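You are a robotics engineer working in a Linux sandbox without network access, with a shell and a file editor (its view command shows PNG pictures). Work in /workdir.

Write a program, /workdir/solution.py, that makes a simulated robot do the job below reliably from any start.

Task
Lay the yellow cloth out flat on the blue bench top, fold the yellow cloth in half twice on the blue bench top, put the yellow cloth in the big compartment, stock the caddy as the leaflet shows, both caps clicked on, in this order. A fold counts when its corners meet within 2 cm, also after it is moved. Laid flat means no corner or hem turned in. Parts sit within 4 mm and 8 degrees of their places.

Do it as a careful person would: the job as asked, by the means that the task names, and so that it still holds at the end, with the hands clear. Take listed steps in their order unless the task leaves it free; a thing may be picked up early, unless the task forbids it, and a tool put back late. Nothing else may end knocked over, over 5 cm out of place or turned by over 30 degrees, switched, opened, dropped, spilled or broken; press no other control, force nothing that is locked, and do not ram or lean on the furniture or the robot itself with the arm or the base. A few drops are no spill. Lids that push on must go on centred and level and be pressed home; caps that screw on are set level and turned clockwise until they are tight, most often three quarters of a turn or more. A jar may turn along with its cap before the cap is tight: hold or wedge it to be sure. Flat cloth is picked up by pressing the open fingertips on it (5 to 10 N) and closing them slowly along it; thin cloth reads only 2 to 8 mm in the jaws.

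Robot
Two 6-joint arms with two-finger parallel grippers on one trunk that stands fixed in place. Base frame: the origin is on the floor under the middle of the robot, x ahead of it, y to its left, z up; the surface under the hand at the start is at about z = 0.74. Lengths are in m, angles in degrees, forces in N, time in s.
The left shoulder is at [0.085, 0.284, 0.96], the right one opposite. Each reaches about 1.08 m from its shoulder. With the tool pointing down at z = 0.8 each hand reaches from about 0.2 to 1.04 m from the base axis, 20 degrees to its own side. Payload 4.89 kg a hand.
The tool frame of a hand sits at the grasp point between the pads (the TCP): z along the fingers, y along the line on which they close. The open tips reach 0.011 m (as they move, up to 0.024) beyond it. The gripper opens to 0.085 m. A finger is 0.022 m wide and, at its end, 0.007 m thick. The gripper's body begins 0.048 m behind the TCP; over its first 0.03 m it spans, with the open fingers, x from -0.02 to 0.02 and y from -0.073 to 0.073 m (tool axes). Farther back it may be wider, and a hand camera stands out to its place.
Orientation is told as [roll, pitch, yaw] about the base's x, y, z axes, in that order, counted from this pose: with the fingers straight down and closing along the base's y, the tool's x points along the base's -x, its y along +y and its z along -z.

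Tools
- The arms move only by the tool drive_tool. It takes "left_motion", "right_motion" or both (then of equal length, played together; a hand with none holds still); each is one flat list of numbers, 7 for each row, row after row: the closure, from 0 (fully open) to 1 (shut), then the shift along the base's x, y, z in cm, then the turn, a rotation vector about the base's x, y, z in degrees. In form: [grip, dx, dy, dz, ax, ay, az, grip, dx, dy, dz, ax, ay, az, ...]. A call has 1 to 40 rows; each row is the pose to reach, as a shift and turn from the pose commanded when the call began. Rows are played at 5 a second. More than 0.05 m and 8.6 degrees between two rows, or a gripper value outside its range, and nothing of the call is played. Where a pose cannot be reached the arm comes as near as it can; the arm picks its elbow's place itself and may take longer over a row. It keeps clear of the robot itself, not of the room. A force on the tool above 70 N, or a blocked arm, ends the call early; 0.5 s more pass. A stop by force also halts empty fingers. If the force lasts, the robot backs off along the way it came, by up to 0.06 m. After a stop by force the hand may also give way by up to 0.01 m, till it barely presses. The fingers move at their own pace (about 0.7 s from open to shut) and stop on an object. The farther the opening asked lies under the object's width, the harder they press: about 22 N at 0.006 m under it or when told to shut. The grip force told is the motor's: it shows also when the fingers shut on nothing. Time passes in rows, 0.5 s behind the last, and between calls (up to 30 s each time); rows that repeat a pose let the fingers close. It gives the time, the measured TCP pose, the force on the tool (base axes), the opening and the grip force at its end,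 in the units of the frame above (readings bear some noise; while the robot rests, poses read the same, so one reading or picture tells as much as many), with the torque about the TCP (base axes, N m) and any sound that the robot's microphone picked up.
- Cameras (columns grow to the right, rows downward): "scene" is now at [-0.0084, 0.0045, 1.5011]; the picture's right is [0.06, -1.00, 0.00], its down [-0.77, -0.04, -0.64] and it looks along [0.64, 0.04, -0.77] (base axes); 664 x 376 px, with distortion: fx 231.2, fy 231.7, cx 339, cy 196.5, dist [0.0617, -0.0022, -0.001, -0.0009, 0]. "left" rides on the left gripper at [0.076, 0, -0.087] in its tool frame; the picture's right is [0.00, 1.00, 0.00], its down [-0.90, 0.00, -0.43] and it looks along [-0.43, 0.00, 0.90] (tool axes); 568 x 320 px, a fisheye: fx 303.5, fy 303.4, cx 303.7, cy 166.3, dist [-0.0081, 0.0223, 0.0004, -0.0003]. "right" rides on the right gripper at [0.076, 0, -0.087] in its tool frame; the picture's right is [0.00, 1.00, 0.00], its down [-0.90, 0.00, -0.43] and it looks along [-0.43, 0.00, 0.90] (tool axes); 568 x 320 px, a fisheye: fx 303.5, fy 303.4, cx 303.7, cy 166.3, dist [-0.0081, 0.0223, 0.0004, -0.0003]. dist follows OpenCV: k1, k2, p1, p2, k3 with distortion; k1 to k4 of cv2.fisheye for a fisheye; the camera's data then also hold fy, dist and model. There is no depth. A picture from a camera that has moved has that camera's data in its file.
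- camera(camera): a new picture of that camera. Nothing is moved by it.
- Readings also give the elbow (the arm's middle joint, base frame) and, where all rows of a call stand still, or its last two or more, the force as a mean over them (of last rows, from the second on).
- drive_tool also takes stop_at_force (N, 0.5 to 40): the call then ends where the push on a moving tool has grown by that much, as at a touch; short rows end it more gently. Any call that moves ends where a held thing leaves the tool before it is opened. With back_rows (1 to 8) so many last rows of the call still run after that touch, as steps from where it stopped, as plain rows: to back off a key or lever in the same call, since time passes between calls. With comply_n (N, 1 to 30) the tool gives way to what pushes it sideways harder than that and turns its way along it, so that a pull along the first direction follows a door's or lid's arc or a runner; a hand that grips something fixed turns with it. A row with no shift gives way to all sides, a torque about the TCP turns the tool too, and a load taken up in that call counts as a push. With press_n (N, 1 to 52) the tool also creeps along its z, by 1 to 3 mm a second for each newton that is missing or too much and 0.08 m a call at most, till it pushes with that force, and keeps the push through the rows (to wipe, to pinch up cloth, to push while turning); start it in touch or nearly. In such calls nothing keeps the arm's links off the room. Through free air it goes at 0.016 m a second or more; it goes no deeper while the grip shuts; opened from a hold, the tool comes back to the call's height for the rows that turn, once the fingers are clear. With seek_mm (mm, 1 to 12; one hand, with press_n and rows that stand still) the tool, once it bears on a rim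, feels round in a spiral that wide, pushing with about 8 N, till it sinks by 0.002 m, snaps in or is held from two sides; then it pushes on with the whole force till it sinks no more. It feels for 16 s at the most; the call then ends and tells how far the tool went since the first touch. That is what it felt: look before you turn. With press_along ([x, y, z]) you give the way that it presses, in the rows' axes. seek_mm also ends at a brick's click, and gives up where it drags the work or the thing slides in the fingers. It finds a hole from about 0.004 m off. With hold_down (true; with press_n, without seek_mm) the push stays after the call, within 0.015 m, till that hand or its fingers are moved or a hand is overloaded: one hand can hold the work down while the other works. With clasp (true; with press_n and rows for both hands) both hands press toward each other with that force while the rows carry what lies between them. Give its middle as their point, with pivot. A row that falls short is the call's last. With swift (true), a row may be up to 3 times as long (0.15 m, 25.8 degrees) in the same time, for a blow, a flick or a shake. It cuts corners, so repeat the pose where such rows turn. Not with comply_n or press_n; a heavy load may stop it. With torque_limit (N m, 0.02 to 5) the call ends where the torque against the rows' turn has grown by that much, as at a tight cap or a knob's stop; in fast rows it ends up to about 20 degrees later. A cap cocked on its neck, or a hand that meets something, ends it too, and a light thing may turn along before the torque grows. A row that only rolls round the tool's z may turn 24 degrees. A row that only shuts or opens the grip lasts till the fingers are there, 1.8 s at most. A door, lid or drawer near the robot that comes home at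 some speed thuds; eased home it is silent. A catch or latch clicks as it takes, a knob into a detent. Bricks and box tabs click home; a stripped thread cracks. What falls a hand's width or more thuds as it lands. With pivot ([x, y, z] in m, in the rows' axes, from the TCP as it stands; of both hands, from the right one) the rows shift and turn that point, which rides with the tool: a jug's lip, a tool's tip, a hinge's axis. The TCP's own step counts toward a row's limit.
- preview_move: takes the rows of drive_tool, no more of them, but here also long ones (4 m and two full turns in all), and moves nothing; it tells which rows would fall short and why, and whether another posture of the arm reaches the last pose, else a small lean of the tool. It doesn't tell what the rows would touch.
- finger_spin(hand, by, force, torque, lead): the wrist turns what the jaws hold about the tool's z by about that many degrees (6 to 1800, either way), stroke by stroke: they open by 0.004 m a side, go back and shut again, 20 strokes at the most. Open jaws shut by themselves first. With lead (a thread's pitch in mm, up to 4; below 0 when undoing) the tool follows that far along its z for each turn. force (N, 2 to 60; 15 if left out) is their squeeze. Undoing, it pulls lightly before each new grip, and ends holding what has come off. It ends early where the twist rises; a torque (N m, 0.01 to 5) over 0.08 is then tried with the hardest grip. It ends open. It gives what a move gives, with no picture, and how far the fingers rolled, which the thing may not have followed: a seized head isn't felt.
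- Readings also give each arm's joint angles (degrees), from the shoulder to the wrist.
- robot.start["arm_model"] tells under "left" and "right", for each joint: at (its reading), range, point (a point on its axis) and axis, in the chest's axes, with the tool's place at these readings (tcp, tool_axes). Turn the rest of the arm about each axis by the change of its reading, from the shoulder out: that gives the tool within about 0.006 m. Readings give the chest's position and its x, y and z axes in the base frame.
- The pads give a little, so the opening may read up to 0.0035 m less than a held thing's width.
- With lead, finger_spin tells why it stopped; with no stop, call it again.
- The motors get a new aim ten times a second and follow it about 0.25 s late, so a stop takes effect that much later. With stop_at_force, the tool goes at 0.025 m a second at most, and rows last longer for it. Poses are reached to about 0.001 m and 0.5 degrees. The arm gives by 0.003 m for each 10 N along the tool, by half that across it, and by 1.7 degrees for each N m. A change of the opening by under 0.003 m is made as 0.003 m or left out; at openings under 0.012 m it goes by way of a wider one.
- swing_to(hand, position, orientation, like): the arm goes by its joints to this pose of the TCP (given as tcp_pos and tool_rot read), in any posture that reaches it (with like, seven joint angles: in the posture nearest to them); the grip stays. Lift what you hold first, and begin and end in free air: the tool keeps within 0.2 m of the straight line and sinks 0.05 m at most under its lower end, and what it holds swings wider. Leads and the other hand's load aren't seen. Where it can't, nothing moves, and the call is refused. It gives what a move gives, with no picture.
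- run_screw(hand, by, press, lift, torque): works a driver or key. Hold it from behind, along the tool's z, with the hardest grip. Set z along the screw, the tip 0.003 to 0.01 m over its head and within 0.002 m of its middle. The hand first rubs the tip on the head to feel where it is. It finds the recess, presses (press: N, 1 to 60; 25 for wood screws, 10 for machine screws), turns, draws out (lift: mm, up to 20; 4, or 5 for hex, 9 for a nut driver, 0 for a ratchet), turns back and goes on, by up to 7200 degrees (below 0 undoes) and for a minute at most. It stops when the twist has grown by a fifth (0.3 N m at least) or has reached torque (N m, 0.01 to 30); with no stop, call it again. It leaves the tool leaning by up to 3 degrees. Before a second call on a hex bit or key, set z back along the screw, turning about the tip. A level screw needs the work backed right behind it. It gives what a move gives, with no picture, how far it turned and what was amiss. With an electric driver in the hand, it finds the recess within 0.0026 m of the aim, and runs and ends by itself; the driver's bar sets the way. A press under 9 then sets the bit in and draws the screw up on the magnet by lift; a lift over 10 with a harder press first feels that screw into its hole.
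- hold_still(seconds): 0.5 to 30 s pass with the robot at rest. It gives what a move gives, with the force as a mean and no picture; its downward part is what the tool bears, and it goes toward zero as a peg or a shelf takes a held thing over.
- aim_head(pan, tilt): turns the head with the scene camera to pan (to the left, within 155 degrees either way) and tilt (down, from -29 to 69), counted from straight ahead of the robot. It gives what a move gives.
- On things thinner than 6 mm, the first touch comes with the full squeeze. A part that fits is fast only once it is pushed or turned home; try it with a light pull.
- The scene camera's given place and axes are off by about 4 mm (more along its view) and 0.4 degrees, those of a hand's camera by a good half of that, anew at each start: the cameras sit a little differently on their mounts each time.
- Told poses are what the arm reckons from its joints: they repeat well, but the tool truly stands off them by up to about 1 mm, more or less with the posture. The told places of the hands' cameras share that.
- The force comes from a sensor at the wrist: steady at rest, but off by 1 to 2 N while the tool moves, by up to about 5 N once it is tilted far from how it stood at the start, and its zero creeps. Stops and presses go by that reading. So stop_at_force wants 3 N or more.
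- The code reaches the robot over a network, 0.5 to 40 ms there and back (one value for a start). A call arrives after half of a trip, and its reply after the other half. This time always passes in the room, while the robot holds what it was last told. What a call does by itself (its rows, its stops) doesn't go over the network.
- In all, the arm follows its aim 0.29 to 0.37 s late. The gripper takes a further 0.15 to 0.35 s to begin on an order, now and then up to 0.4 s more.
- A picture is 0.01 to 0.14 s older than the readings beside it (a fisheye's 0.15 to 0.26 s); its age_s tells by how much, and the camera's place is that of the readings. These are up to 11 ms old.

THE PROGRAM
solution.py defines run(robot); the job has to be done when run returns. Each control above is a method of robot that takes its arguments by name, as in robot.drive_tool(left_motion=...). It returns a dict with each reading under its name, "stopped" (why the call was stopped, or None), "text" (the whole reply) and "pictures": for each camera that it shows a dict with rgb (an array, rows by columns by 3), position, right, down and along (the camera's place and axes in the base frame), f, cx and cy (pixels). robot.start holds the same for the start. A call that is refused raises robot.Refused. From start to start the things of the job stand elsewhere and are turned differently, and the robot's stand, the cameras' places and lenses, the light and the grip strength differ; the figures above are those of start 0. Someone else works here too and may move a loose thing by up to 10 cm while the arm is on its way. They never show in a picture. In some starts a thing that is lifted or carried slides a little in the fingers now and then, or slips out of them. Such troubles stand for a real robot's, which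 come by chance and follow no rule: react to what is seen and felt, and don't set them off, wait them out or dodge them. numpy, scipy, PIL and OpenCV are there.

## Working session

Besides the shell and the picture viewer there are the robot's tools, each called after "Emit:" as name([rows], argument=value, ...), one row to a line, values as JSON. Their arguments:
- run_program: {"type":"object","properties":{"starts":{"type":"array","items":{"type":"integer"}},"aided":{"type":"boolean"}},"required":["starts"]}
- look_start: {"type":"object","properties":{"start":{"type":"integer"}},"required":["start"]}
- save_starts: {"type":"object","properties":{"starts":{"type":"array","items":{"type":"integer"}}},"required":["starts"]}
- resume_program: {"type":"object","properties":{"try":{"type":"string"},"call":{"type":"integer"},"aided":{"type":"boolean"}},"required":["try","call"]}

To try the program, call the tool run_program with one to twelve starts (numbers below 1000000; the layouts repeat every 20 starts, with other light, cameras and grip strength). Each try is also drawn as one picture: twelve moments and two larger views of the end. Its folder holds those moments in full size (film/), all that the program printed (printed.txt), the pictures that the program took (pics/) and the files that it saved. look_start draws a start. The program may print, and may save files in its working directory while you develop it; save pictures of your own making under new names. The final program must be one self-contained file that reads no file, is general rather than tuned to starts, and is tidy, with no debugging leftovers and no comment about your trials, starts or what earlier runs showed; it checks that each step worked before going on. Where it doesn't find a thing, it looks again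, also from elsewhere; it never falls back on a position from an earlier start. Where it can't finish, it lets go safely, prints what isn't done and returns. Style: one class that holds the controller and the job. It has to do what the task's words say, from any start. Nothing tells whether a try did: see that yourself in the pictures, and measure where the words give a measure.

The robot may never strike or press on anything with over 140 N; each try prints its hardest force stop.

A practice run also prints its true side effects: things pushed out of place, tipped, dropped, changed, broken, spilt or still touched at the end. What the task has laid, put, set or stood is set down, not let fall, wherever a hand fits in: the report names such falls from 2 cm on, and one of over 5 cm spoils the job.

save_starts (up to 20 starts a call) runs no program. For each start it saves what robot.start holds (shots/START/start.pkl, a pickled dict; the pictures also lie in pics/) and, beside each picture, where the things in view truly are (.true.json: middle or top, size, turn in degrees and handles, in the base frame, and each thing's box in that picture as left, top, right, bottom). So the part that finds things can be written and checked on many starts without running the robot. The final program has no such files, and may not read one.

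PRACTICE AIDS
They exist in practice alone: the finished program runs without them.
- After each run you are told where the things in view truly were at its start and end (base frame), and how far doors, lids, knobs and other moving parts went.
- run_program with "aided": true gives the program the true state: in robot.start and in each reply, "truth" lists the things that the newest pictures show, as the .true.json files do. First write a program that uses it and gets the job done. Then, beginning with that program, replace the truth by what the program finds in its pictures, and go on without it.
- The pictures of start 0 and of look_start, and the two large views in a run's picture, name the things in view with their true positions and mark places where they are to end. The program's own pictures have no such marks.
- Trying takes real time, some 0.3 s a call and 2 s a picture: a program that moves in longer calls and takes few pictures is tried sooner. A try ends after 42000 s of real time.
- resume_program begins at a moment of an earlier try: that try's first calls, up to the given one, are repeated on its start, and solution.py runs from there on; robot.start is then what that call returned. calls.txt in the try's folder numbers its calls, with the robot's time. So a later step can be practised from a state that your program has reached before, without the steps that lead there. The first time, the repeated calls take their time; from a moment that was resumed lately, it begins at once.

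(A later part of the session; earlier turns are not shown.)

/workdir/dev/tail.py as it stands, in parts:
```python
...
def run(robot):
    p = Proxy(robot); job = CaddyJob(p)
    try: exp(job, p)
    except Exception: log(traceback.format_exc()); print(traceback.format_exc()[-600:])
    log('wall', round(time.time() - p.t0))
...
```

Emit:
run_program(starts=[60,61,64,65,66,68,72,73,75,76,77,79], aided=true)

```text
start 60: the program ran to its end; ended at 426 s after 179 calls; force stops 0; side effects: none; picture: runs/028_start60/film.png
truly, at the start (base frame, m): yellow cloth middle [0.639, -0.17, 0.762], its own corners [[0.54, -0.207, 0.741], [0.647, -0.199, 0.741], [0.723, -0.066, 0.741], [0.604, -0.197, 0.79]], 19% lying open; blue bench top top [0.78, 0.32, 0.74], turned -90.0 degrees; big compartment top [0.646, 0.291, 0.748], turned -91.0 degrees; cleaning caddy middle [0.645, 0.232, 0.756], turned -91.0 degrees; spray bottle middle [0.468, 0.353, 0.794], turned -90.0 degrees; dust puffer middle [0.468, 0.292, 0.8], turned -90.0 degrees; gel pot middle [0.468, 0.104, 0.766], turned -90.0 degrees; key brush middle [0.41, 0.153, 0.781], turned -115.0 degrees; swab tube middle [0.481, 0.238, 0.783], turned 47.0 degrees; spray cap middle [0.447, 0.406, 0.756], turned -69.0 degrees; swab tube cap middle [0.468, 0.157, 0.752], turned -90.0 degrees; stock tray middle [0.468, 0.25, 0.746], turned -90.0 degrees; caddy leaflet middle [0.9, 0.328, 0.873], turned -95.0 degrees
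truly, at the end (base frame, m): yellow cloth middle [0.61, -0.167, 0.742], its own corners [[0.464, -0.314, 0.742], [0.471, -0.033, 0.753], [0.757, -0.017, 0.741], [0.756, -0.312, 0.741]], 100% lying open; blue bench top top [0.78, 0.32, 0.74], turned -90.0 degrees; big compartment top [0.646, 0.291, 0.748], turned -91.0 degrees; cleaning caddy middle [0.645, 0.232, 0.756], turned -91.0 degrees; spray bottle middle [0.468, 0.353, 0.794], turned -90.0 degrees; dust puffer middle [0.468, 0.292, 0.8], turned -90.0 degrees; gel pot middle [0.468, 0.104, 0.766], turned -90.0 degrees; key brush middle [0.41, 0.153, 0.781], turned -115.0 degrees; swab tube middle [0.481, 0.238, 0.783], turned 47.0 degrees; spray cap middle [0.447, 0.406, 0.756], turned -69.0 degrees; swab tube cap middle [0.468, 0.157, 0.752], turned -90.0 degrees
Not done: folding and stowing the cloth

start 61: the program ran to its end; ended at 451 s after 182 calls; force stops 0; side effects: none; picture: runs/028_start61/film.png
truly, at the start (base frame, m): yellow cloth middle [0.573, -0.243, 0.757], its own corners [[0.462, -0.228, 0.746], [0.578, -0.243, 0.741], [0.663, -0.16, 0.741], [0.511, -0.279, 0.757]], 21% lying open; blue bench top top [0.68, 0.17, 0.74], turned -90.0 degrees; big compartment top [0.558, 0.165, 0.748], turned -93.0 degrees; cleaning caddy middle [0.555, 0.106, 0.756], turned -93.0 degrees; spray bottle middle [0.383, 0.207, 0.794], turned -90.0 degrees; dust puffer middle [0.383, 0.146, 0.8], turned -90.0 degrees; gel pot middle [0.384, -0.042, 0.766], turned -90.0 degrees; key brush middle [0.397, 0.297, 0.781], turned -106.0 degrees; swab tube middle [0.31, 0.146, 0.779], turned -87.0 degrees; spray cap middle [0.31, 0.221, 0.752], turned -40.0 degrees; swab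 tube cap middle [0.396, 0.033, 0.752], turned 115.0 degrees; stock tray middle [0.384, 0.103, 0.746], turned -90.0 degrees; caddy leaflet middle [0.837, 0.198, 0.873], turned -73.0 degrees
truly, at the end (base frame, m): yellow cloth middle [0.603, -0.324, 0.749], its own corners [[0.525, -0.444, 0.743], [0.705, -0.454, 0.742], [0.724, -0.183, 0.741], [0.459, -0.2, 0.753]], 71% lying open; blue bench top top [0.68, 0.17, 0.74], turned -90.0 degrees; big compartment top [0.558, 0.165, 0.748], turned -93.0 degrees; cleaning caddy middle [0.555, 0.106, 0.756], turned -93.0 degrees; spray bottle middle [0.383, 0.207, 0.794], turned -90.0 degrees; dust puffer middle [0.383, 0.146, 0.8], turned -90.0 degrees; gel pot middle [0.384, -0.042, 0.766], turned -90.0 degrees; key brush middle [0.397, 0.297, 0.781], turned -106.0 degrees; swab tube middle [0.31, 0.146, 0.779], turned -87.0 degrees; spray cap middle [0.31, 0.221, 0.752], turned -40.0 degrees; swab tube cap middle [0.396, 0.033, 0.752], turned 115.0 degrees; orange staff t-shirt middle [0.677, 0.797, 0.788], its own corners (two of the hem, then the upper outer ends) [[0.686, 0.703, 0.748], [0.658, 0.807, 0.746], [0.807, 0.717, 0.756], [0.618, 0.728, 0.745]], the middle of its top edge [0.71, 0.908, 0.748], 12% lying open
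Not done: folding and stowing the cloth

start 64: the program ran to its end; ended at 226 s after 100 calls; force stops 0; side effects: none; picture: runs/028_start64/film.png
truly, at the start (base frame, m): yellow cloth middle [0.591, -0.251, 0.76], its own corners [[0.5, -0.308, 0.741], [0.6, -0.264, 0.741], [0.653, -0.13, 0.743], [0.588, -0.314, 0.741]], 21% lying open; blue bench top top [0.73, 0.17, 0.74], turned -90.0 degrees; big compartment top [0.615, 0.149, 0.748], turned -95.0 degrees; cleaning caddy middle [0.609, 0.09, 0.756], turned -95.0 degrees; spray bottle middle [0.406, 0.206, 0.794], turned 85.0 degrees; dust puffer middle [0.418, 0.142, 0.8], turned -90.0 degrees; gel pot middle [0.418, -0.046, 0.766], turned -90.0 degrees; key brush middle [0.361, 0.064, 0.781], turned -87.0 degrees; swab tube middle [0.434, 0.082, 0.783], turned -13.0 degrees; spray cap middle [0.361, 0.135, 0.752], turned -90.0 degrees; swab tube cap middle [0.418, 0.007, 0.752], turned -90.0 degrees; caddy leaflet middle [0.869, 0.153, 0.873], turned -88.0 degrees; stock tray middle [0.418, 0.1, 0.746], turned -90.0 degrees
truly, at the end (base frame, m): yellow cloth middle [0.491, -0.32, 0.744], its own corners [[0.434, -0.393, 0.741], [0.425, -0.396, 0.741], [0.397, -0.38, 0.743], [0.428, -0.388, 0.742]], 29% lying open; blue bench top top [0.73, 0.17, 0.74], turned -90.0 degrees; big compartment top [0.615, 0.149, 0.748], turned -95.0 degrees; cleaning caddy middle [0.609, 0.09, 0.756], turned -95.0 degrees; spray bottle middle [0.406, 0.206, 0.794], turned 85.0 degrees; dust puffer middle [0.418, 0.142, 0.8], turned -90.0 degrees; gel pot middle [0.418, -0.046, 0.766], turned -90.0 degrees; key brush middle [0.361, 0.064, 0.781], turned -87.0 degrees; swab tube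 middle [0.434, 0.082, 0.783], turned -13.0 degrees; spray cap middle [0.361, 0.135, 0.752], turned -90.0 degrees; swab tube cap middle [0.418, 0.007, 0.752], turned -90.0 degrees; stock tray middle [0.418, 0.1, 0.746], turned -90.0 degrees
Traceback (most recent call last):
  File "solution.py", line 1659, in run
    try: exp(job, p)
         ~~~^^^^^^^^
  File "solution.py", line 1733, in exp
    j.run()
    ~~~~~^^
  File "solution.py", line 1605, in run
    if self.put_cloth_away():
       ~~~~~~~~~~~~~~~~~~~^^
  File "solution.py", line 1274, in put_cloth_away
    cloth = cloth and self.work_on(cloth, *stage)
                      ~~~~~~~~~~~~^^^^^^^^^^^^^^^
  File "solution.py", line 1726, in work
    if r is None: raise SystemError('fold bad')
                  ^^^^^^^^^^^^^^^^^^^^^^^^^^^^^
SystemError: fold bad

start 65: the program ran to its end; ended at 322 s after 135 calls; force stops 0; side effects: none; picture: runs/028_start65/film.png
truly, at the start (base frame, m): yellow cloth middle [0.621, -0.146, 0.76], its own corners [[0.523, -0.205, 0.741], [0.627, -0.16, 0.741], [0.678, -0.029, 0.741], [0.611, -0.205, 0.743]], 24% lying open; blue bench top top [0.83, 0.32, 0.74], turned -90.0 degrees; big compartment top [0.712, 0.312, 0.748], turned -94.0 degrees; cleaning caddy middle [0.708, 0.254, 0.756], turned -94.0 degrees; spray bottle middle [0.532, 0.358, 0.794], turned -90.0 degrees; dust puffer middle [0.532, 0.297, 0.8], turned -90.0 degrees; gel pot middle [0.534, 0.109, 0.766], turned -90.0 degrees; key brush middle [0.498, 0.45, 0.781], turned -171.0 degrees; swab tube middle [0.541, 0.164, 0.783], turned 41.0 degrees; spray cap middle [0.531, 0.405, 0.756], turned -90.0 degrees; swab tube cap middle [0.458, 0.2, 0.748], turned 14.0 degrees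; stock tray middle [0.533, 0.255, 0.746], turned -90.0 degrees; caddy leaflet middle [0.969, 0.332, 0.873], turned -90.0 degrees
truly, at the end (base frame, m): yellow cloth middle [0.697, 0.308, 0.754], its own corners [[0.621, 0.243, 0.749], [0.62, 0.245, 0.752], [0.642, 0.228, 0.756], [0.634, 0.238, 0.75]], 27% lying open; blue bench top top [0.83, 0.32, 0.74], turned -90.0 degrees; big compartment top [0.712, 0.312, 0.748], turned -94.0 degrees; cleaning caddy middle [0.708, 0.254, 0.756], turned -94.0 degrees; spray bottle middle [0.532, 0.358, 0.794], turned -90.0 degrees; dust puffer middle [0.532, 0.297, 0.8], turned -90.0 degrees; gel pot middle [0.534, 0.109, 0.766], turned -90.0 degrees; key brush middle [0.498, 0.45, 0.781], turned -171.0 degrees; swab tube middle [0.541, 0.164, 0.783], turned 41.0 degrees; spray cap middle [0.531, 0.405, 0.756], turned -90.0 degrees; swab tube cap middle [0.458, 0.2, 0.748], turned 14.0 degrees
The job is done.

start 66: the program ran to its end; ended at 471 s after 197 calls; force stops 0; side effects: none; picture: runs/028_start66/film.png
truly, at the start (base frame, m): yellow cloth middle [0.535, -0.118, 0.761], its own corners [[0.434, -0.134, 0.741], [0.541, -0.131, 0.741], [0.609, -0.034, 0.765], [0.488, -0.17, 0.741]], 21% lying open; blue bench top top [0.73, 0.27, 0.74], turned -90.0 degrees; big compartment top [0.622, 0.241, 0.748], turned -99.0 degrees; cleaning caddy middle [0.613, 0.183, 0.756], turned -99.0 degrees; spray bottle middle [0.439, 0.3, 0.794], turned -107.0 degrees; dust puffer middle [0.418, 0.242, 0.8], turned -90.0 degrees; gel pot middle [0.418, 0.054, 0.766], turned -90.0 degrees; key brush middle [0.36, 0.118, 0.781], turned 38.0 degrees; swab tube middle [0.418, 0.148, 0.783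], turned -90.0 degrees; spray cap middle [0.418, 0.35, 0.756], turned -90.0 degrees; swab tube cap middle [0.418, 0.107, 0.752], turned -90.0 degrees; stock tray middle [0.418, 0.2, 0.746], turned -90.0 degrees; caddy leaflet middle [0.886, 0.183, 0.873], turned -82.0 degrees
truly, at the end (base frame, m): yellow cloth middle [0.494, -0.215, 0.744], its own corners [[0.428, -0.285, 0.741], [0.425, -0.283, 0.743], [0.401, -0.263, 0.741], [0.422, -0.28, 0.744]], 27% lying open; blue bench top top [0.73, 0.27, 0.74], turned -90.0 degrees; big compartment top [0.622, 0.241, 0.748], turned -99.0 degrees; cleaning caddy middle [0.613, 0.183, 0.756], turned -99.0 degrees; spray bottle middle [0.439, 0.3, 0.794], turned -107.0 degrees; dust puffer middle [0.418, 0.242, 0.8], turned -90.0 degrees; gel pot middle [0.418, 0.054, 0.766], turned -90.0 degrees; key brush middle [0.36, 0.118, 0.781], turned 38.0 degrees; swab tube middle [0.418, 0.148, 0.783], turned -90.0 degrees; spray cap middle [0.418, 0.35, 0.756], turned -90.0 degrees; swab tube cap middle [0.418, 0.107, 0.752], turned -90.0 degrees; stock tray middle [0.418, 0.2, 0.746], turned -90.0 degrees
Traceback (most recent call last):
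  File "solution.py", line 1659, in run
    try: exp(job, p)
         ~~~^^^^^^^^
  File "solution.py", line 1733, in exp
    j.run()
    ~~~~~^^
  File "solution.py", line 1605, in run
    if self.put_cloth_away():
       ~~~~~~~~~~~~~~~~~~~^^
  File "solution.py", line 1274, in put_cloth_away
    cloth = cloth and self.work_on(cloth, *stage)
                      ~~~~~~~~~~~~^^^^^^^^^^^^^^^
  File "solution.py", line 1726, in work
    if r is None: raise SystemError('fold bad')
                  ^^^^^^^^^^^^^^^^^^^^^^^^^^^^^
SystemError: fold bad

start 68: the program ran to its end; ended at 272 s after 116 calls; force stops 0; side effects: none; picture: runs/028_start68/film.png
truly, at the start (base frame, m): yellow cloth middle [0.631, -0.196, 0.758], its own corners [[0.513, -0.215, 0.741], [0.633, -0.214, 0.741], [0.679, -0.105, 0.747], [0.627, -0.276, 0.741]], 25% lying open; blue bench top top [0.78, 0.17, 0.74], turned -90.0 degrees; big compartment top [0.658, 0.175, 0.748], turned -92.0 degrees; cleaning caddy middle [0.656, 0.116, 0.756], turned -92.0 degrees; spray bottle middle [0.406, 0.23, 0.79], turned -16.0 degrees; dust puffer middle [0.468, 0.142, 0.8], turned -90.0 degrees; gel pot middle [0.468, -0.046, 0.766], turned -90.0 degrees; key brush middle [0.468, 0.09, 0.785], turned -90.0 degrees; swab tube middle [0.457, 0.038, 0.783], turned 77.0 degrees; spray cap middle [0.474, 0.292, 0.752], turned 72.0 degrees; swab tube cap middle [0.41, 0.026, 0.748], turned -4.0 degrees; caddy leaflet middle [0.943, 0.142, 0.873], turned -94.0 degrees; stock tray middle [0.468, 0.1, 0.746], turned -90.0 degrees
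truly, at the end (base frame, m): yellow cloth middle [0.551, -0.323, 0.744], its own corners [[0.462, -0.391, 0.744], [0.487, -0.39, 0.744], [0.487, -0.389, 0.746], [0.496, -0.405, 0.747]], 29% lying open; blue bench top top [0.78, 0.17, 0.74], turned -90.0 degrees; big compartment top [0.658, 0.175, 0.748], turned -92.0 degrees; cleaning caddy middle [0.656, 0.116, 0.756], turned -92.0 degrees; spray bottle middle [0.406, 0.23, 0.79], turned -16.0 degrees; dust puffer middle [0.468, 0.142, 0.8], turned -90.0 degrees; gel pot middle [0.468, -0.046, 0.766], turned -90.0 degrees; key brush middle [0.468, 0.09, 0.785], turned -90.0 degrees; swab tube middle [0.457, 0.038, 0.783], turned 77.0 degrees; spray cap middle [0.474, 0.292, 0.752], turned 72.0 degrees; swab tube cap middle [0.41, 0.026, 0.748], turned -4.0 degrees; stock tray middle [0.468, 0.1, 0.746], turned -90.0 degrees
Traceback (most recent call last):
  File "solution.py", line 1659, in run
    try: exp(job, p)
         ~~~^^^^^^^^
  File "solution.py", line 1733, in exp
    j.run()
    ~~~~~^^
  File "solution.py", line 1605, in run
    if self.put_cloth_away():
       ~~~~~~~~~~~~~~~~~~~^^
  File "solution.py", line 1274, in put_cloth_away
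    cloth = cloth and self.work_on(cloth, *stage)
                      ~~~~~~~~~~~~^^^^^^^^^^^^^^^
  File "solution.py", line 1726, in work
    if r is None: raise SystemError('fold bad')
                  ^^^^^^^^^^^^^^^^^^^^^^^^^^^^^
SystemError: fold bad

start 72: the program ran to its end; ended at 425 s after 182 calls; force stops 0; side effects: none; picture: runs/028_start72/film.png
truly, at the start (base frame, m): yellow cloth middle [0.554, -0.278, 0.761], its own corners [[0.446, -0.313, 0.741], [0.558, -0.297, 0.741], [0.596, -0.197, 0.749], [0.537, -0.342, 0.741]], 23% lying open; blue bench top top [0.73, 0.17, 0.74], turned -90.0 degrees; big compartment top [0.585, 0.171, 0.748], turned -90.0 degrees; cleaning caddy middle [0.585, 0.112, 0.756], turned -90.0 degrees; spray bottle middle [0.411, 0.208, 0.794], turned -94.0 degrees; dust puffer middle [0.407, 0.147, 0.8], turned -94.0 degrees; gel pot middle [0.386, -0.011, 0.766], turned 150.0 degrees; key brush middle [0.404, 0.095, 0.785], turned -94.0 degrees; swab tube middle [0.401, 0.053, 0.783], turned -94.0 degrees; spray cap middle [0.385, 0.252, 0.756], turned -105.0 degrees; swab tube cap middle [0.476, -0.094, 0.748], turned 76.0 degrees; stock tray middle [0.404, 0.105, 0.746], turned -94.0 degrees; caddy leaflet middle [0.816, 0.087, 0.873], turned -94.0 degrees
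truly, at the end (base frame, m): yellow cloth middle [0.496, -0.356, 0.745], its own corners [[0.439, -0.416, 0.766], [0.414, -0.407, 0.752], [0.422, -0.428, 0.748], [0.438, -0.434, 0.743]], 27% lying open; blue bench top top [0.73, 0.17, 0.74], turned -90.0 degrees; big compartment top [0.585, 0.171, 0.748], turned -90.0 degrees; cleaning caddy middle [0.585, 0.112, 0.756], turned -90.0 degrees; spray bottle middle [0.411, 0.208, 0.794], turned -94.0 degrees; dust puffer middle [0.407, 0.147, 0.8], turned -94.0 degrees; gel pot middle [0.386, -0.011, 0.766], turned 150.0 degrees; key brush middle [0.404, 0.095, 0.785], turned -94.0 degrees; swab tube middle [0.401, 0.053, 0.783], turned -94.0 degrees; spray cap middle [0.385, 0.252, 0.756], turned -105.0 degrees; swab tube cap middle [0.476, -0.094, 0.748], turned 76.0 degrees; stock tray middle [0.404, 0.105, 0.746], turned -94.0 degrees; caddy leaflet middle [0.816, 0.087, 0.873], turned -94.0 degrees
Traceback (most recent call last):
  File "solution.py", line 1659, in run
    try: exp(job, p)
         ~~~^^^^^^^^
  File "solution.py", line 1733, in exp
    j.run()
    ~~~~~^^
  File "solution.py", line 1605, in run
    if self.put_cloth_away():
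       ~~~~~~~~~~~~~~~~~~~^^
  File "solution.py", line 1274, in put_cloth_away
    cloth = cloth and self.work_on(cloth, *stage)
                      ~~~~~~~~~~~~^^^^^^^^^^^^^^^
  File "solution.py", line 1726, in work
    if r is None: raise SystemError('fold bad')
                  ^^^^^^^^^^^^^^^^^^^^^^^^^^^^^
SystemError: fold bad

start 73: the program ran to its end; ended at 323 s after 131 calls; force stops 0; side effects: none; picture: runs/028_start73/film.png
truly, at the start (base frame, m): yellow cloth middle [0.664, -0.112, 0.761], its own corners [[0.556, -0.128, 0.741], [0.665, -0.117, 0.741], [0.717, -0.023, 0.758], [0.618, -0.138, 0.777]], 21% lying open; blue bench top top [0.78, 0.32, 0.74], turned -90.0 degrees; big compartment top [0.649, 0.317, 0.748], turned -93.0 degrees; cleaning caddy middle [0.646, 0.258, 0.756], turned -93.0 degrees; spray bottle middle [0.471, 0.367, 0.794], turned -89.0 degrees; dust puffer middle [0.472, 0.306, 0.8], turned -89.0 degrees; gel pot middle [0.474, 0.118, 0.766], turned -89.0 degrees; key brush middle [0.472, 0.254, 0.785], turned -89.0 degrees; swab tube middle [0.473, 0.212, 0.783], turned -89.0 degrees; spray cap middle [0.41, 0.409, 0.752], turned -27.0 degrees; swab tube cap middle [0.524, 0.057, 0.748], turned -37.0 degrees; stock tray middle [0.472, 0.264, 0.746], turned -89.0 degrees
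truly, at the end (base frame, m): yellow cloth middle [0.545, -0.198, 0.746], its own corners [[0.45, -0.216, 0.744], [0.446, -0.212, 0.742], [0.473, -0.268, 0.745], [0.482, -0.272, 0.741]], 28% lying open; blue bench top top [0.78, 0.32, 0.74], turned -90.0 degrees; big compartment top [0.649, 0.317, 0.748], turned -93.0 degrees; cleaning caddy middle [0.646, 0.258, 0.756], turned -93.0 degrees; spray bottle middle [0.471, 0.367, 0.794], turned -89.0 degrees; dust puffer middle [0.472, 0.306, 0.8], turned -89.0 degrees; gel pot middle [0.474, 0.118, 0.766], turned -89.0 degrees; key brush middle [0.472, 0.254, 0.785], turned -89.0 degrees; swab tube middle [0.473, 0.212, 0.783], turned -89.0 degrees; spray cap middle [0.41, 0.409, 0.752], turned -27.0 degrees; swab tube cap middle [0.524, 0.057, 0.748], turned -37.0 degrees; stock tray middle [0.472, 0.264, 0.746], turned -89.0 degrees
Traceback (most recent call last):
  File "solution.py", line 1659, in run
    try: exp(job, p)
         ~~~^^^^^^^^
  File "solution.py", line 1733, in exp
    j.run()
    ~~~~~^^
  File "solution.py", line 1605, in run
    if self.put_cloth_away():
       ~~~~~~~~~~~~~~~~~~~^^
  File "solution.py", line 1274, in put_cloth_away
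    cloth = cloth and self.work_on(cloth, *stage)
                      ~~~~~~~~~~~~^^^^^^^^^^^^^^^
  File "solution.py", line 1726, in work
    if r is None: raise SystemError('fold bad')
                  ^^^^^^^^^^^^^^^^^^^^^^^^^^^^^
SystemError: fold bad

start 75: the program ran to its end; ended at 440 s after 176 calls; force stops 0; side effects: none; picture: runs/028_start75/film.png
truly, at the start (base frame, m): yellow cloth middle [0.636, -0.206, 0.761], its own corners [[0.523, -0.263, 0.741], [0.638, -0.221, 0.741], [0.702, -0.101, 0.741], [0.661, -0.268, 0.742]], 25% lying open; blue bench top top [0.83, 0.22, 0.74], turned -90.0 degrees; big compartment top [0.698, 0.199, 0.748], turned -81.0 degrees; cleaning caddy middle [0.707, 0.141, 0.756], turned -81.0 degrees; spray bottle middle [0.518, 0.253, 0.794], turned -90.0 degrees; dust puffer middle [0.518, 0.192, 0.8], turned -90.0 degrees; gel pot middle [0.518, 0.004, 0.766], turned -90.0 degrees; key brush middle [0.518, 0.14, 0.785], turned -90.0 degrees; swab tube middle [0.518, 0.098, 0.783], turned -90.0 degrees; spray cap middle [0.46, 0.263, 0.752], turned 27.0 degrees; swab tube cap middle [0.518, 0.057, 0.752], turned -90.0 degrees; stock tray middle [0.518, 0.15, 0.746], turned -90.0 degrees; caddy leaflet middle [0.988, 0.175, 0.873], turned -96.0 degrees
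truly, at the end (base frame, m): yellow cloth middle [0.604, -0.267, 0.746], its own corners [[0.536, -0.183, 0.759], [0.669, -0.147, 0.741], [0.768, -0.381, 0.741], [0.484, -0.365, 0.741]], 67% lying open; blue bench top top [0.83, 0.22, 0.74], turned -90.0 degrees; big compartment top [0.698, 0.199, 0.748], turned -81.0 degrees; cleaning caddy middle [0.707, 0.141, 0.756], turned -81.0 degrees; spray bottle middle [0.518, 0.253, 0.794], turned -90.0 degrees; dust puffer middle [0.518, 0.192, 0.8], turned -90.0 degrees; gel pot middle [0.518, 0.004, 0.766], turned -90.0 degrees; key brush middle [0.518, 0.14, 0.785], turned -90.0 degrees; swab tube middle [0.518, 0.098, 0.783], turned -90.0 degrees; spray cap middle [0.46, 0.263, 0.752], turned 27.0 degrees; swab tube cap middle [0.518, 0.057, 0.752], turned -90.0 degrees
Not done: folding and stowing the cloth

start 76: the program ran to its end; ended at 410 s after 182 calls; force stops 0; side effects: none; picture: runs/028_start76/film.png
truly, at the start (base frame, m): yellow cloth middle [0.542, -0.01, 0.76], its own corners [[0.436, -0.017, 0.741], [0.529, -0.019, 0.741], [0.634, 0.082, 0.746], [0.5, -0.072, 0.741]], 21% lying open; blue bench top top [0.73, 0.37, 0.74], turned -90.0 degrees; big compartment top [0.609, 0.372, 0.748], turned -88.0 degrees; cleaning caddy middle [0.611, 0.313, 0.756], turned -88.0 degrees; spray bottle middle [0.431, 0.265, 0.794], turned -169.0 degrees; dust puffer middle [0.434, 0.352, 0.8], turned -93.0 degrees; gel pot middle [0.424, 0.164, 0.766], turned -93.0 degrees; key brush middle [0.379, 0.416, 0.781], turned 23.0 degrees; swab tube middle [0.366, 0.174, 0.779], turned -64.0 degrees; spray cap middle [0.361, 0.324, 0.752], turned -53.0 degrees; swab tube cap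 middle [0.365, 0.127, 0.748], turned 73.0 degrees; stock tray middle [0.432, 0.31, 0.746], turned -93.0 degrees; caddy leaflet middle [0.86, 0.305, 0.873], turned -94.0 degrees
truly, at the end (base frame, m): yellow cloth middle [0.56, -0.139, 0.742], its own corners [[0.434, -0.284, 0.741], [0.43, -0.001, 0.741], [0.709, 0.005, 0.749], [0.69, -0.281, 0.752]], 94% lying open; blue bench top top [0.73, 0.37, 0.74], turned -90.0 degrees; big compartment top [0.609, 0.372, 0.748], turned -88.0 degrees; cleaning caddy middle [0.611, 0.313, 0.756], turned -88.0 degrees; spray bottle middle [0.431, 0.265, 0.794], turned -169.0 degrees; dust puffer middle [0.434, 0.352, 0.8], turned -93.0 degrees; gel pot middle [0.424, 0.164, 0.766], turned -93.0 degrees; key brush middle [0.379, 0.416, 0.781], turned 23.0 degrees; swab tube middle [0.366, 0.174, 0.779], turned -64.0 degrees; spray cap middle [0.361, 0.324, 0.752], turned -53.0 degrees; swab tube cap middle [0.365, 0.127, 0.748], turned 73.0 degrees; stock tray middle [0.432, 0.31, 0.746], turned -93.0 degrees
Not done: folding and stowing the cloth

start 77: the program ran to its end; ended at 662 s after 294 calls; force stops 0; side effects: none; picture: runs/028_start77/film.png
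truly, at the start (base frame, m): yellow cloth middle [0.445, -0.169, 0.76], its own corners [[0.341, -0.201, 0.741], [0.446, -0.187, 0.741], [0.534, -0.067, 0.741], [0.445, -0.237, 0.741]], 24% lying open; blue bench top top [0.68, 0.27, 0.74], turned -90.0 degrees; big compartment top [0.568, 0.163, 0.748], turned 88.0 degrees; cleaning caddy middle [0.57, 0.222, 0.756], turned 88.0 degrees; spray bottle middle [0.304, 0.215, 0.79], turned -81.0 degrees; dust puffer middle [0.366, 0.289, 0.8], turned -107.0 degrees; gel pot middle [0.368, 0.054, 0.766], turned -90.0 degrees; key brush middle [0.336, 0.392, 0.781], turned -57.0 degrees; swab tube middle [0.368, 0.148, 0.783], turned -90.0 degrees; spray cap middle [0.368, 0.35, 0.756], turned -90.0 degrees; swab tube cap middle [0.427, 0.15, 0.748], turned 130.0 degrees; caddy leaflet middle [0.8, 0.25, 0.873], turned -89.0 degrees; stock tray middle [0.368, 0.2, 0.746], turned -90.0 degrees
truly, at the end (base frame, m): yellow cloth middle [0.6, -0.178, 0.747], its own corners [[0.592, -0.102, 0.744], [0.452, -0.252, 0.751], [0.699, -0.358, 0.741], [0.581, -0.116, 0.741]], 62% lying open; blue bench top top [0.68, 0.27, 0.74], turned -90.0 degrees; big compartment top [0.568, 0.163, 0.748], turned 88.0 degrees; cleaning caddy middle [0.57, 0.222, 0.756], turned 88.0 degrees; spray bottle middle [0.514, 0.295, 0.798], turned -140.0 degrees; dust puffer middle [0.516, 0.353, 0.804], turned -158.0 degrees; gel pot middle [0.636, 0.32, 0.77], turned -80.0 degrees; key brush middle [0.573, 0.294, 0.789], turned -17.0 degrees; swab tube middle [0.576, 0.35, 0.787], turned -90.0 degrees; spray cap middle [0.514, 0.295, 0.84], turned -16.0 degrees; swab tube cap middle [0.576, 0.35, 0.826], turned 132.0 degrees
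Not done: folding and stowing the cloth

start 79: the program ran to its end; ended at 305 s after 134 calls; force stops 0; side effects: none; picture: runs/028_start79/film.png
truly, at the start (base frame, m): yellow cloth middle [0.546, -0.144, 0.758], its own corners [[0.431, -0.165, 0.741], [0.531, -0.14, 0.741], [0.624, -0.04, 0.742], [0.539, -0.221, 0.742]], 26% lying open; blue bench top top [0.73, 0.32, 0.74], turned -90.0 degrees; big compartment top [0.613, 0.303, 0.748], turned -93.0 degrees; cleaning caddy middle [0.61, 0.244, 0.756], turned -93.0 degrees; spray bottle middle [0.412, 0.392, 0.794], turned -44.0 degrees; dust puffer middle [0.418, 0.292, 0.8], turned -90.0 degrees; gel pot middle [0.418, 0.104, 0.766], turned -90.0 degrees; key brush middle [0.358, 0.341, 0.781], turned 54.0 degrees; swab tube middle [0.36, 0.126, 0.779], turned -172.0 degrees; spray cap middle [0.362, 0.437, 0.752], turned 104.0 degrees; swab tube cap middle [0.358, 0.289, 0.748], turned 99.0 degrees; stock tray middle [0.418, 0.25, 0.746], turned -90.0 degrees
truly, at the end (base frame, m): yellow cloth middle [0.502, -0.161, 0.745], its own corners [[0.431, -0.231, 0.749], [0.43, -0.228, 0.747], [0.416, -0.212, 0.745], [0.436, -0.222, 0.741]], 26% lying open; blue bench top top [0.73, 0.32, 0.74], turned -90.0 degrees; big compartment top [0.613, 0.303, 0.748], turned -93.0 degrees; cleaning caddy middle [0.61, 0.244, 0.756], turned -93.0 degrees; spray bottle middle [0.412, 0.392, 0.794], turned -44.0 degrees; dust puffer middle [0.418, 0.292, 0.8], turned -90.0 degrees; gel pot middle [0.418, 0.104, 0.766], turned -90.0 degrees; key brush middle [0.358, 0.341, 0.781], turned 54.0 degrees; swab tube middle [0.36, 0.126, 0.779], turned -172.0 degrees; spray cap middle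 [0.362, 0.437, 0.752], turned 104.0 degrees; swab tube cap middle [0.358, 0.289, 0.748], turned 99.0 degrees; stock tray middle [0.418, 0.25, 0.746], turned -90.0 degrees
Traceback (most recent call last):
  File "solution.py", line 1659, in run
    try: exp(job, p)
         ~~~^^^^^^^^
  File "solution.py", line 1733, in exp
    j.run()
    ~~~~~^^
  File "solution.py", line 1605, in run
    if self.put_cloth_away():
       ~~~~~~~~~~~~~~~~~~~^^
  File "solution.py", line 1274, in put_cloth_away
    cloth = cloth and self.work_on(cloth, *stage)
                      ~~~~~~~~~~~~^^^^^^^^^^^^^^^
  File "solution.py", line 1726, in work
    if r is None: raise SystemError('fold bad')
                  ^^^^^^^^^^^^^^^^^^^^^^^^^^^^^
SystemError: fold bad
```

```bash
cd /workdir; sed -i 's/; print(traceback.format_exc()\[-600:\])/; print(traceback.format_exc()[-90:])/' dev/tail.py; for s in 64 65 66 68 72 73 79; do echo == $s; grep -A100 "RES flat" runs/028_start$s/log.txt | grep -E "RES|hang|  > (pinch|survey)|STOP" | cut -c1-140 | sed 's/survey_cloth ->/S/'; done; S=230 N=8 python3 dev/fv.py 028_start64 028_start65 028_start66 028_start68 028_start72 028_start73 028_start79
```

```text
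== 64
RES flat [298 418 294 293 414 291] z[1 1 11 3] open 1.00
  > pinch -> True 2.4 2.4
   hang [438 -462 33][443 -165 35][453 -162 33][442 -458 31]
  > S 0.51 [301 149 296 147] wavy 2.2 blunt 5.1 u 17.15 | [299 300 5 4 295 296] z[2 4 2 1] open 0.50
RES True [412 -463 2][413 -164 4][410 -163 2][410 -459 1] max 300
  > pinch -> True 3.2 4.0
   hang [443 -391 49][440 -392 46][437 -377 13][439 -388 43]
  > S 0.28 [150 180 149 154] wavy 11.8 blunt 14.2 u 12.14 | [9 39 8 32 9 32] z[1 1 3 2] open 0.29
RES False [434 -393 1][425 -396 1][397 -380 3][428 -388 2] max 39
== 65
RES flat [293 421 296 294 414 297] z[3 1 1 1] open 1.00
  > pinch -> True 2.7 3.3
   hang [537 -310 34][532 -16 31][530 -9 30][537 -306 34]
  > S 0.51 [147 299 147 301] wavy 1.3 blunt 11.6 u 17.16 | [295 301 5 6 290 296] z[3 2 3 4] open 0.53
RES True [517 -310 3][515 -15 2][516 -9 3][517 -305 4] max 301
  > pinch -> True 4.5 4.5
   hang [554 -210 28][539 -222 41][539 -229 43][553 -221 44]
  > S 0.26 [159 148 140 154] wavy 1.7 blunt 9.3 u 12.88 | [16 18 19 3 9 11] z[1 6 7 1] open 0.26
RES True [517 -215 1][526 -227 6][525 -230 7][533 -226 1] max 19
  > pinch -> True 2.7 3.9
   hang [628 257 152][611 254 154][602 250 168][631 249 158]
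  > S 0.29 [167 171 156 149] wavy 11.4 blunt 14.7 u 12.18 | [4 27 14 28 16 14] z[9 12 16 10] open 0.27
RES True [621 243 9][620 245 12][642 228 16][634 238 10] max 28
== 66
RES flat [295 419 296 295 417 296] z[5 6 4 1] open 0.99
  > pinch -> True 2.2 2.2
   hang [426 -363 32][449 -358 31][447 -64 31][445 -68 31]
  > S 0.51 [148 297 148 301] wavy 2.9 blunt 4.7 u 16.99 | [7 300 298 297 295 3] z[7 1 1 3] open 0.51
RES True [413 -364 7][410 -361 1][412 -64 1][412 -66 3] max 300
  > pinch -> True 3.7 4.4
   hang [450 -283 42][437 -279 39][442 -256 17][440 -281 44]
  > S 0.27 [161 148 148 155] wavy 14.0 blunt 16.5 u 12.28 | [4 35 8 31 4 27] z[1 3 1 4] open 0.27
RES False [428 -285 1][425 -283 3][401 -263 1][422 -280 4] max 35
== 68
RES flat [296 421 295 294 416 298] z[6 2 1 1] open 1.00
  > pinch -> True 2.4 2.4
   hang [517 -464 31][506 -167 31][501 -162 34][508 -460 32]
  > S 0.52 [303 148 297 148] wavy 1.6 blunt 4.6 u 17.21 | [298 302 5 5 294 298] z[1 1 2 3] open 0.52
RES True [476 -464 1][475 -166 1][477 -162 2][477 -460 3] max 302
  > pinch -> True 3.2 4.0
   hang [503 -389 11][506 -389 40][503 -386 43][528 -405 47]
  > S 0.29 [156 175 149 152] wavy 12.4 blunt 14.1 u 12.17 | [25 25 37 2 18 18] z[4 4 6 7] open 0.29
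RES False [462 -391 4][487 -390 4][487 -389 6][496 -405 7] max 37
== 72
RES flat [286 410 287 293 408 291] z[17 1 5 6] open 0.99
  > pinch -> True 2.3 2.9
   hang [432 -209 38][446 -210 34][457 -503 31][442 -497 34]
  > S 0.51 [148 297 148 296] wavy 2.8 blunt 5.5 u 16.64 | [13 293 285 293 286 12] z[19 9 1 11] open 0.51
RES True [427 -211 19][419 -210 9][417 -503 1][419 -496 11] max 293
  > pinch -> True 2.9 3.6
   hang [424 -416 53][441 -413 28][452 -426 29][456 -431 49]
  > S 0.28 [163 165 147 147] wavy 8.7 blunt 12.1 u 12.37 | [30 28 29 23 37 18] z[26 12 8 3] open 0.27
RES False [439 -416 26][414 -407 12][422 -428 8][438 -434 3] max 37
== 73
RES flat [282 410 291 294 413 296] z[7 5 1 1] open 1.00
  > pinch -> True 2.9 2.9
   hang [498 -67 33][516 -346 32][497 -357 31][496 -63 33]
  > S 0.51 [298 148 297 146] wavy 2.3 blunt 6.0 u 16.81 | [287 292 3 5 289 294] z[1 1 2 3] open 0.50
RES True [472 -64 1][469 -351 1][471 -356 2][473 -62 3] max 294
  > pinch -> True 4.5 10.4
   hang [507 -215 11][514 -212 10][515 -264 33][497 -272 47]
  > S 0.28 [161 158 165 142] wavy 25.8 blunt 17.8 u 12.76 | [6 57 65 62 70 11] z[4 2 5 1] open 0.28
RES False [450 -216 4][446 -212 2][473 -268 5][482 -272 1] max 70
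== 79
RES flat [292 421 295 295 409 292] z[3 1 4 6] open 1.00
  > pinch -> True 2.3 2.9
   hang [447 -10 32][449 -16 39][454 -311 32][453 -302 37]
  > S 0.52 [149 295 147 306] wavy 2.2 blunt 4.7 u 17.67 | [6 301 294 296 289 10] z[6 2 4 9] open 0.50
RES True [424 -9 6][423 -14 2][420 -310 4][425 -303 9] max 301
  > pinch -> True 4.4 4.8
   hang [442 -228 44][447 -227 43][456 -215 27][460 -221 47]
  > S 0.26 [158 149 134 159] wavy 10.5 blunt 13.4 u 13.41 | [4 25 13 21 10 23] z[9 7 5 1] open 0.26
RES False [431 -231 9][430 -228 7][416 -212 5][436 -222 1] max 25
```

View /workdir/tmp/a.png

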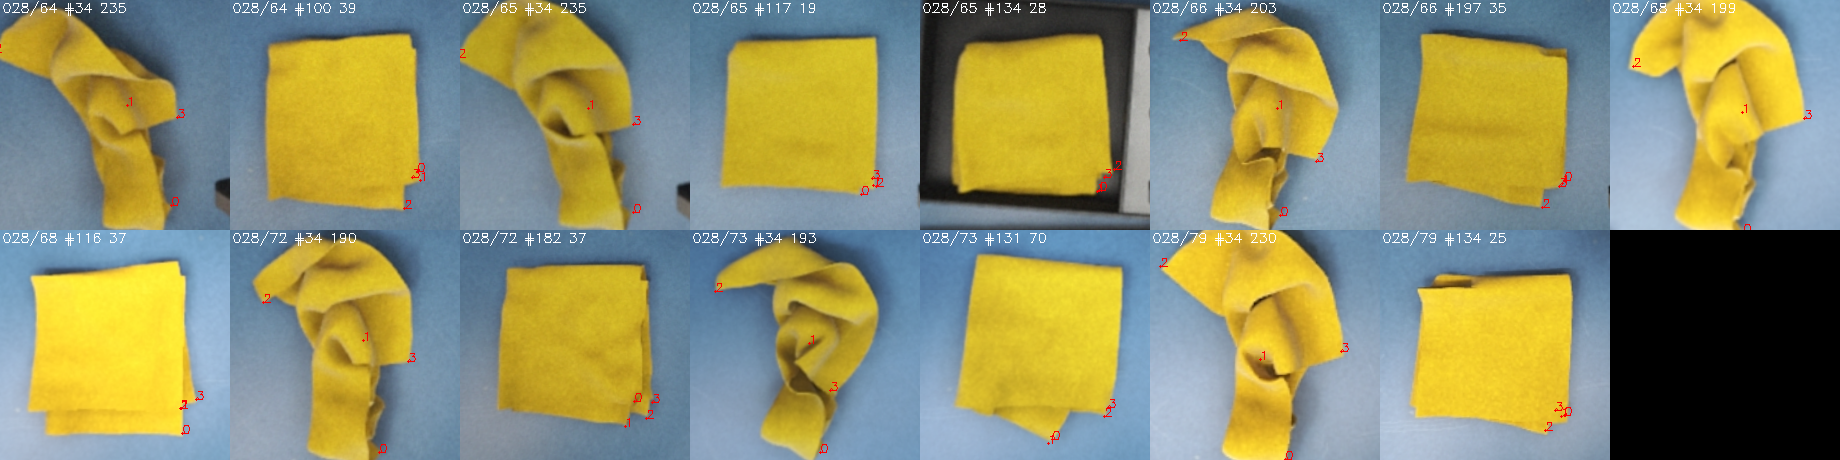

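```bash
cd /workdir; grep -h "released" runs/028_*/log.txt | awk '{print $3,$4,$5,$6,$7,$8}' | tr '\n' ' '; echo; for s in 60 61 66 72 75 76 77; do echo == $s; sed '/RES flat/q' runs/028_start$s/log.txt | grep -E "  > (survey|choose_pair|pinch|lay_down|shake)|STOP" | grep -v pull_taut | sed -E 's/  > survey_cloth -> /\nS/; s/  > choose_pair -> / P /; s/  > pinch -> / p/; s/  > lay_down -> / l/; s/True/T/g; s/\| \[[^]]*\]//; s/open [0-9.]*//; s/^#[0-9]* t[0-9.]* ([a-z_]*).*STOP (.{30}).*/ !\1 \2/; s/wavy /w/; s/blunt /b/' | tr -d '\r' | awk '/^S/{printf "\n"} {printf "%s",$0}' | cut -c1-150; echo; done; S=165 python3 dev/sv.py 028 9 60 61 66 72 75 76 77
```

```text
[8 6 1] [22 11 1] [21 14 16] [15 -0 24] [18 8 3] [27 21 1] [24 15 2] [16 16 1] [-7 26 4] [-49 -23 2] [20 14 1] [18 11 1] [23 10 4] [5 15 1] [23 12 1] [20 12 1] [8 11 2] [18 11 1] [19 18 3] [21 13 11] [13 13 1] [20 10 3] [25 10 14] [19 10 8] [19 13 6] [19 6 11] [25 8 3] [19 10 11] [13 9 1] [21 12 2] [-5 6 1] [-2 15 1] [9 12 12] [1 13 9] [13 14 1] [19 14 4] [20 19 7] [13 1 5] [11 -6 1] [1 8 1] [26 14 10] [12 8 18] [21 8 10] [17 -4 1] [19 15 3] [15 12 2] [19 14 5] [12 22 1] 
== 60

S0.19 [100 155 87 258] w24.0 b25.7 u 19.04  z[1 1 1 50]  P c2+30(-83) c0+22(15) near pT 2.9 4.0 lT 2.9 3.6
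S0.31  z[9 1 3 1]  P c3+20(-24) c0+19(61) far pT 2.0 4.0 lT 2.0 4.0
S0.44  z[1 8 2 1]  P c3+41(30) c2+34(-16) near pT 2.3 3.6 lT 2.3 3.6
S0.86 [247 267 300 275] w7.3 b16.1 u 5.93  z[15 16 3 7]  P c0+21(56) c1+14(-42) far pT 2.9 2.9 lT 2.9 2.9
S0.88 [275 266 268 296] w4.9 b6.1 u 3.27  z[16 16 4 1]  P c3+19(-91) c2+21(-91) whole near pT 2.3 2.0 lT 2.3 2.0
S0.99 [296 289 291 297] w1.2 b10.4 u 1.89  z[16 17 1 1]  P c0+27(-90) c1+18(-90) whole far pT 2.9 2.0 lT 2.9 2.0
S0.99 [295 296 292 294] w2.0 b16.5 u 3.00  z[15 10 1 1]  P c3+9(-65) c2+25(43) near pT 3.2 2.9 lT 3.2 2.9
S0.93 [268 284 301 286] w5.4 b19.9 u 3.62  z[14 10 2 8]  P c3+23(5) c0+26(5) whole far pT 3.2 2.9 lT 3.2 2.9
S0.99 [290 298 297 289] w1.7 b16.7 u 3.03  z[1 9 1 1]  P c2+23(2) c3+17(2) whole far pT 2.3 2.3 lT 2.0 2.3

== 61

S0.21 [104 113 134 223] w29.2 b20.4 u 15.88  z[6 1 1 17]  P c2+22(18) c0+29(7) near pT 2.5 3.6 lT 2.5 3.6
S0.33  z[14 7 20 1]  P c2+17(-83) c1+18(-24) far pT 2.8 1.7 lT 2.8 1.7
S0.38  z[1 5 1 1]  P c0+28(42) c1+29(-39) near pT 2.0 2.5 lT 2.0 2.5
S0.60  z[7 4 1 3]  P c0+28(-19) c3+42(-19) whole far pT 2.8 2.5 lT 2.8 2.5
S0.70  z[8 6 1 2]  P c1+27(-29) c2+5(61) near pT 2.5 2.8 lT 2.5 2.8
S0.89 [267 291 288 271] w4.3 b13.8 u 2.74  z[1 5 1 21]  P c1+28(-47) c2+15(44) near pT 2.5 2.8 lT 2.5 2.8
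S0.85 [254 291 282 262] w6.6 b14.7 u 4.10  z[1 6 13 21]  P c1+30(-45) c0+26(51) far pT 10.1 3.1 lT 3.1 3.1
S0.81 [279 254 257 265] w5.4 b12.9 u 3.43  z[3 12 1 18]  P c2+19(-45) c3+17(39) near pT 2.5 2.5 lT 2.5 2.5
S0.76 [277 253 235 261] w13.1 b9.6 u 4.97  z[3 1 1 20]  P c2+31(-35) c1+38(16) far pT 2.8 2.8 lT 2.8 2.8

== 66

S0.22  z[1 1 25 1]  P c2+46(-99) c3+21(22) near pT 3.0 3.0 lT 3.0 3.0
S0.64  z[1 2 1 3]  P c1+29(-81) c0+24(-57) far pT 3.0 3.0 lT 3.0 3.0
S0.84  z[18 3 1 4]  P c2+25(-60) c3+23(39) near pT 3.0 2.2 lT 3.0 2.2
S0.86 [281 273 269 262] w16.6 b12.3 u 3.32  z[8 3 6 8]  P c1+29(-104) c0+26(-48) far pT 3.0 3.0 lT 3.0 3.0
S0.82  z[15 3 1 1]  P c2+19(-96) c3+22(-96) whole near pT 2.2 2.2 lT 2.2 2.2
S0.90 [298 267 275 272] w19.0 b10.3 u 3.80  z[6 4 2 1]  P c1+29(-109) c0+28(-45) far pT 3.0 3.0 lT 3.0 3.0
S0.85 [287 253 271 273] w13.5 b9.3 u 3.74  z[15 1 1 1]  P c2+27(-71) c3+25(42) near pT 3.0 3.0 lT 3.0 3.0
S0.83 [263 296 274 243] w15.9 b17.4 u 5.92  z[5 1 1 4]  P c3+21(2) c0+20(2) whole near pT 2.2 2.2 lT 2.2 2.2
S1.01 [298 297 291 295] w1.6 b2.8 u 0.69  z[5 6 4 1] 

== 72

S0.24 [126 151 132 247] w21.7 b27.9 u 14.12  z[1 1 9 1]  P c2+30(-22) c0+27(-90) near pT 3.2 4.0 lT 3.2 4.3
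S0.42  z[2 1 23 1]  P c1+4(171) c0+22(-89) far pT 2.0 2.9 lT 2.0 2.9
S0.68 [236 245 206 288] w14.6 b13.1 u 9.07  z[1 1 1 1]  P c2+26(-40) c3+26(69) far pT 2.9 3.6 lT 2.9 3.6
S0.87 [294 268 265 275] w5.3 b8.8 u 3.21  z[1 1 31 1]  P c1+28(-44) c0+26(50) near pT 2.9 2.9 lT 2.9 2.9
S0.92 [275 275 295 284] w2.8 b5.5 u 2.22  z[20 12 9 1]  P c2+21(-89) c3+19(-89) whole far pT 2.3 2.0 lT 2.0 2.0
S0.99 [289 296 293 291] w3.5 b6.6 u 1.20  z[18 1 7 5]  P c2+20(-91) c3+20(-92) whole far pT 2.0 2.3 lT 2.0 2.3
S0.99 [292 288 296 296] w2.4 b9.6 u 1.75  z[17 1 6 5]  P c1+22(2) c2+18(2) whole far pT 2.3 2.0 lT 2.3 2.0
S1.00 [297 298 290 290] w2.1 b7.0 u 1.27  z[17 1 5 6] 

== 75

S0.24  z[1 1 1 2]  P c2+27(-82) c0+58(-76) near pT 2.7 7.1 lT 2.7 7.1
S0.42  z[10 1 10 1]  P c3+24(-28) c0+60(5) far pT 2.3 3.6 lT 2.3 3.2
S0.52  z[1 7 1 1]  P c3+31(50) c0+43(104) far pT 2.1 6.1 lT 2.1 6.1
S0.52  z[9 1 1 1]  P c2+25(-12) c1+83(75) near pT 2.1 2.3 lT 2.1 2.3
S0.58  z[2 1 2 2]  P c3+28(-151) c0+16(73) far pT 2.1 3.6 lT 2.1 3.6
S0.83 [277 236 271 302] w15.7 b29.6 u 7.26  z[5 1 1 1]  P c2+26(-47) c3+40(66) far pT 2.7 1.7 lT 2.7 1.7
S0.82 [263 258 264 285] w18.4 b28.4 u 5.17  z[1 1 1 1]  P c2+36(43) c3+31(-79) far pT 2.7 2.3 lT 2.7 2.3
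S0.72 [267 227 271 234] w19.3 b22.1 u 5.65  z[1 1 1 1]  P c2+20(32) c3+44(102) far pT 2.3 3.2 lT 2.3 3.2
S0.68 [249 213 268 237] w19.0 b13.6 u 6.81  z[12 1 1 1]  P c0+40(40) c3+28(92) near pT 3.2 3.2 lT 3.2 3.2

== 76

S0.20  z[1 1 6 1]  P c2+30(-98) c3+26(25) far pT 3.5 2.9 lT 3.2 2.9
S0.70 [297 222 245 225] w14.3 b12.9 u 8.35  z[2 1 24 1]  P c1+23(-55) c0+25(51) near pT 2.3 2.3 lT 2.3 2.3
S0.89 [273 272 284 283] w15.2 b25.2 u 4.58  z[16 3 1 1]  P c2+23(42) c3+8(-61) far pT 3.2 4.3 lT 3.2 4.3
S0.79 [292 223 278 257] w2.5 b4.7 u 7.62  z[1 1 18 1]  P c1+22(-86) c0+13(-86) whole near pT 2.9 2.9 lT 2.9 2.9
S0.91 [297 268 293 264] w2.9 b8.4 u 3.74  z[1 1 14 1]  P c2+22(-87) c3+18(-87) whole far pT 1.7 1.7 lT 1.7 1.7
S1.00 [295 295 293 295] w6.9 b7.8 u 1.43  z[6 1 7 8]  P c1+22(-89) c0+21(-89) whole near pT 2.3 2.3 lT 2.3 2.3
S0.98 [301 293 273 299] w6.2 b9.1 u 3.06  z[6 1 10 9]  P c2+22(-91) c3+16(89) whole far pT 2.3 2.9 lT 2.0 2.9
S0.95 [297 277 295 279] w6.7 b15.9 u 2.89  z[1 1 8 1]  P c1+10(-87) c0+14(-87) whole near pT 2.9 3.2 lT 2.9 3.2
S0.94 [297 274 297 274] w3.0 b12.2 u 2.59  z[1 1 9 15]  P c2+21(-89) c3+19(91) whole far pT 2.0 2.3 lT 2.0 2.3

== 77

S0.24 [154 134 109 282] w26.2 b25.4 u 19.19  z[1 1 1 1]  P c2+29(-89) c0+21(15) near pT 2.7 9.7 lT 3.2 4.3
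S0.40  z[28 2 3 1]  P c3+23(-23) c0+27(68) far pT 2.4 4.9 lT 2.7 4.9
S0.36  z[4 1 5 1]  P c2+25(-25) c1+117(56) far pT 2.7 3.2 lT 2.7 2.4
S0.36 [124 290 118 257] w22.6 b33.5 u 19.14  z[5 1 4 1]  P c2+41(-114) c0+22(12) near pT 2.7 2.7 lT 2.7 2.7
S0.42  z[20 12 17 1]  pT 85.3 1.9 lT 85.3 1.9  > shake_out -> None
S0.30  z[7 34 7 34]  P c3+11(39) c0+28(-58) near pT 10.5 2.7 lT 10.5 2.7
S0.92 [283 264 287 296] w7.5 b9.3 u 3.62  z[17 1 1 28]  P c2+27(-134) c1+31(-69) far pT 3.2 2.4 lT 3.2 2.4
S0.89 [300 266 267 281] w3.9 b12.1 u 3.78  z[7 34 1 26]  P c3+16(-48) c0+29(48) near pT 1.6 2.7 lT 0.8 2.7
S0.46  z[22 1 1 1]  P c3+75(-91) c2+33(1) far pT 2.4 3.2 lT 2.4 3.2 !lower_in stopped in row 11 (left hand): !lower_in stopped in row 10 (left hand): 
```

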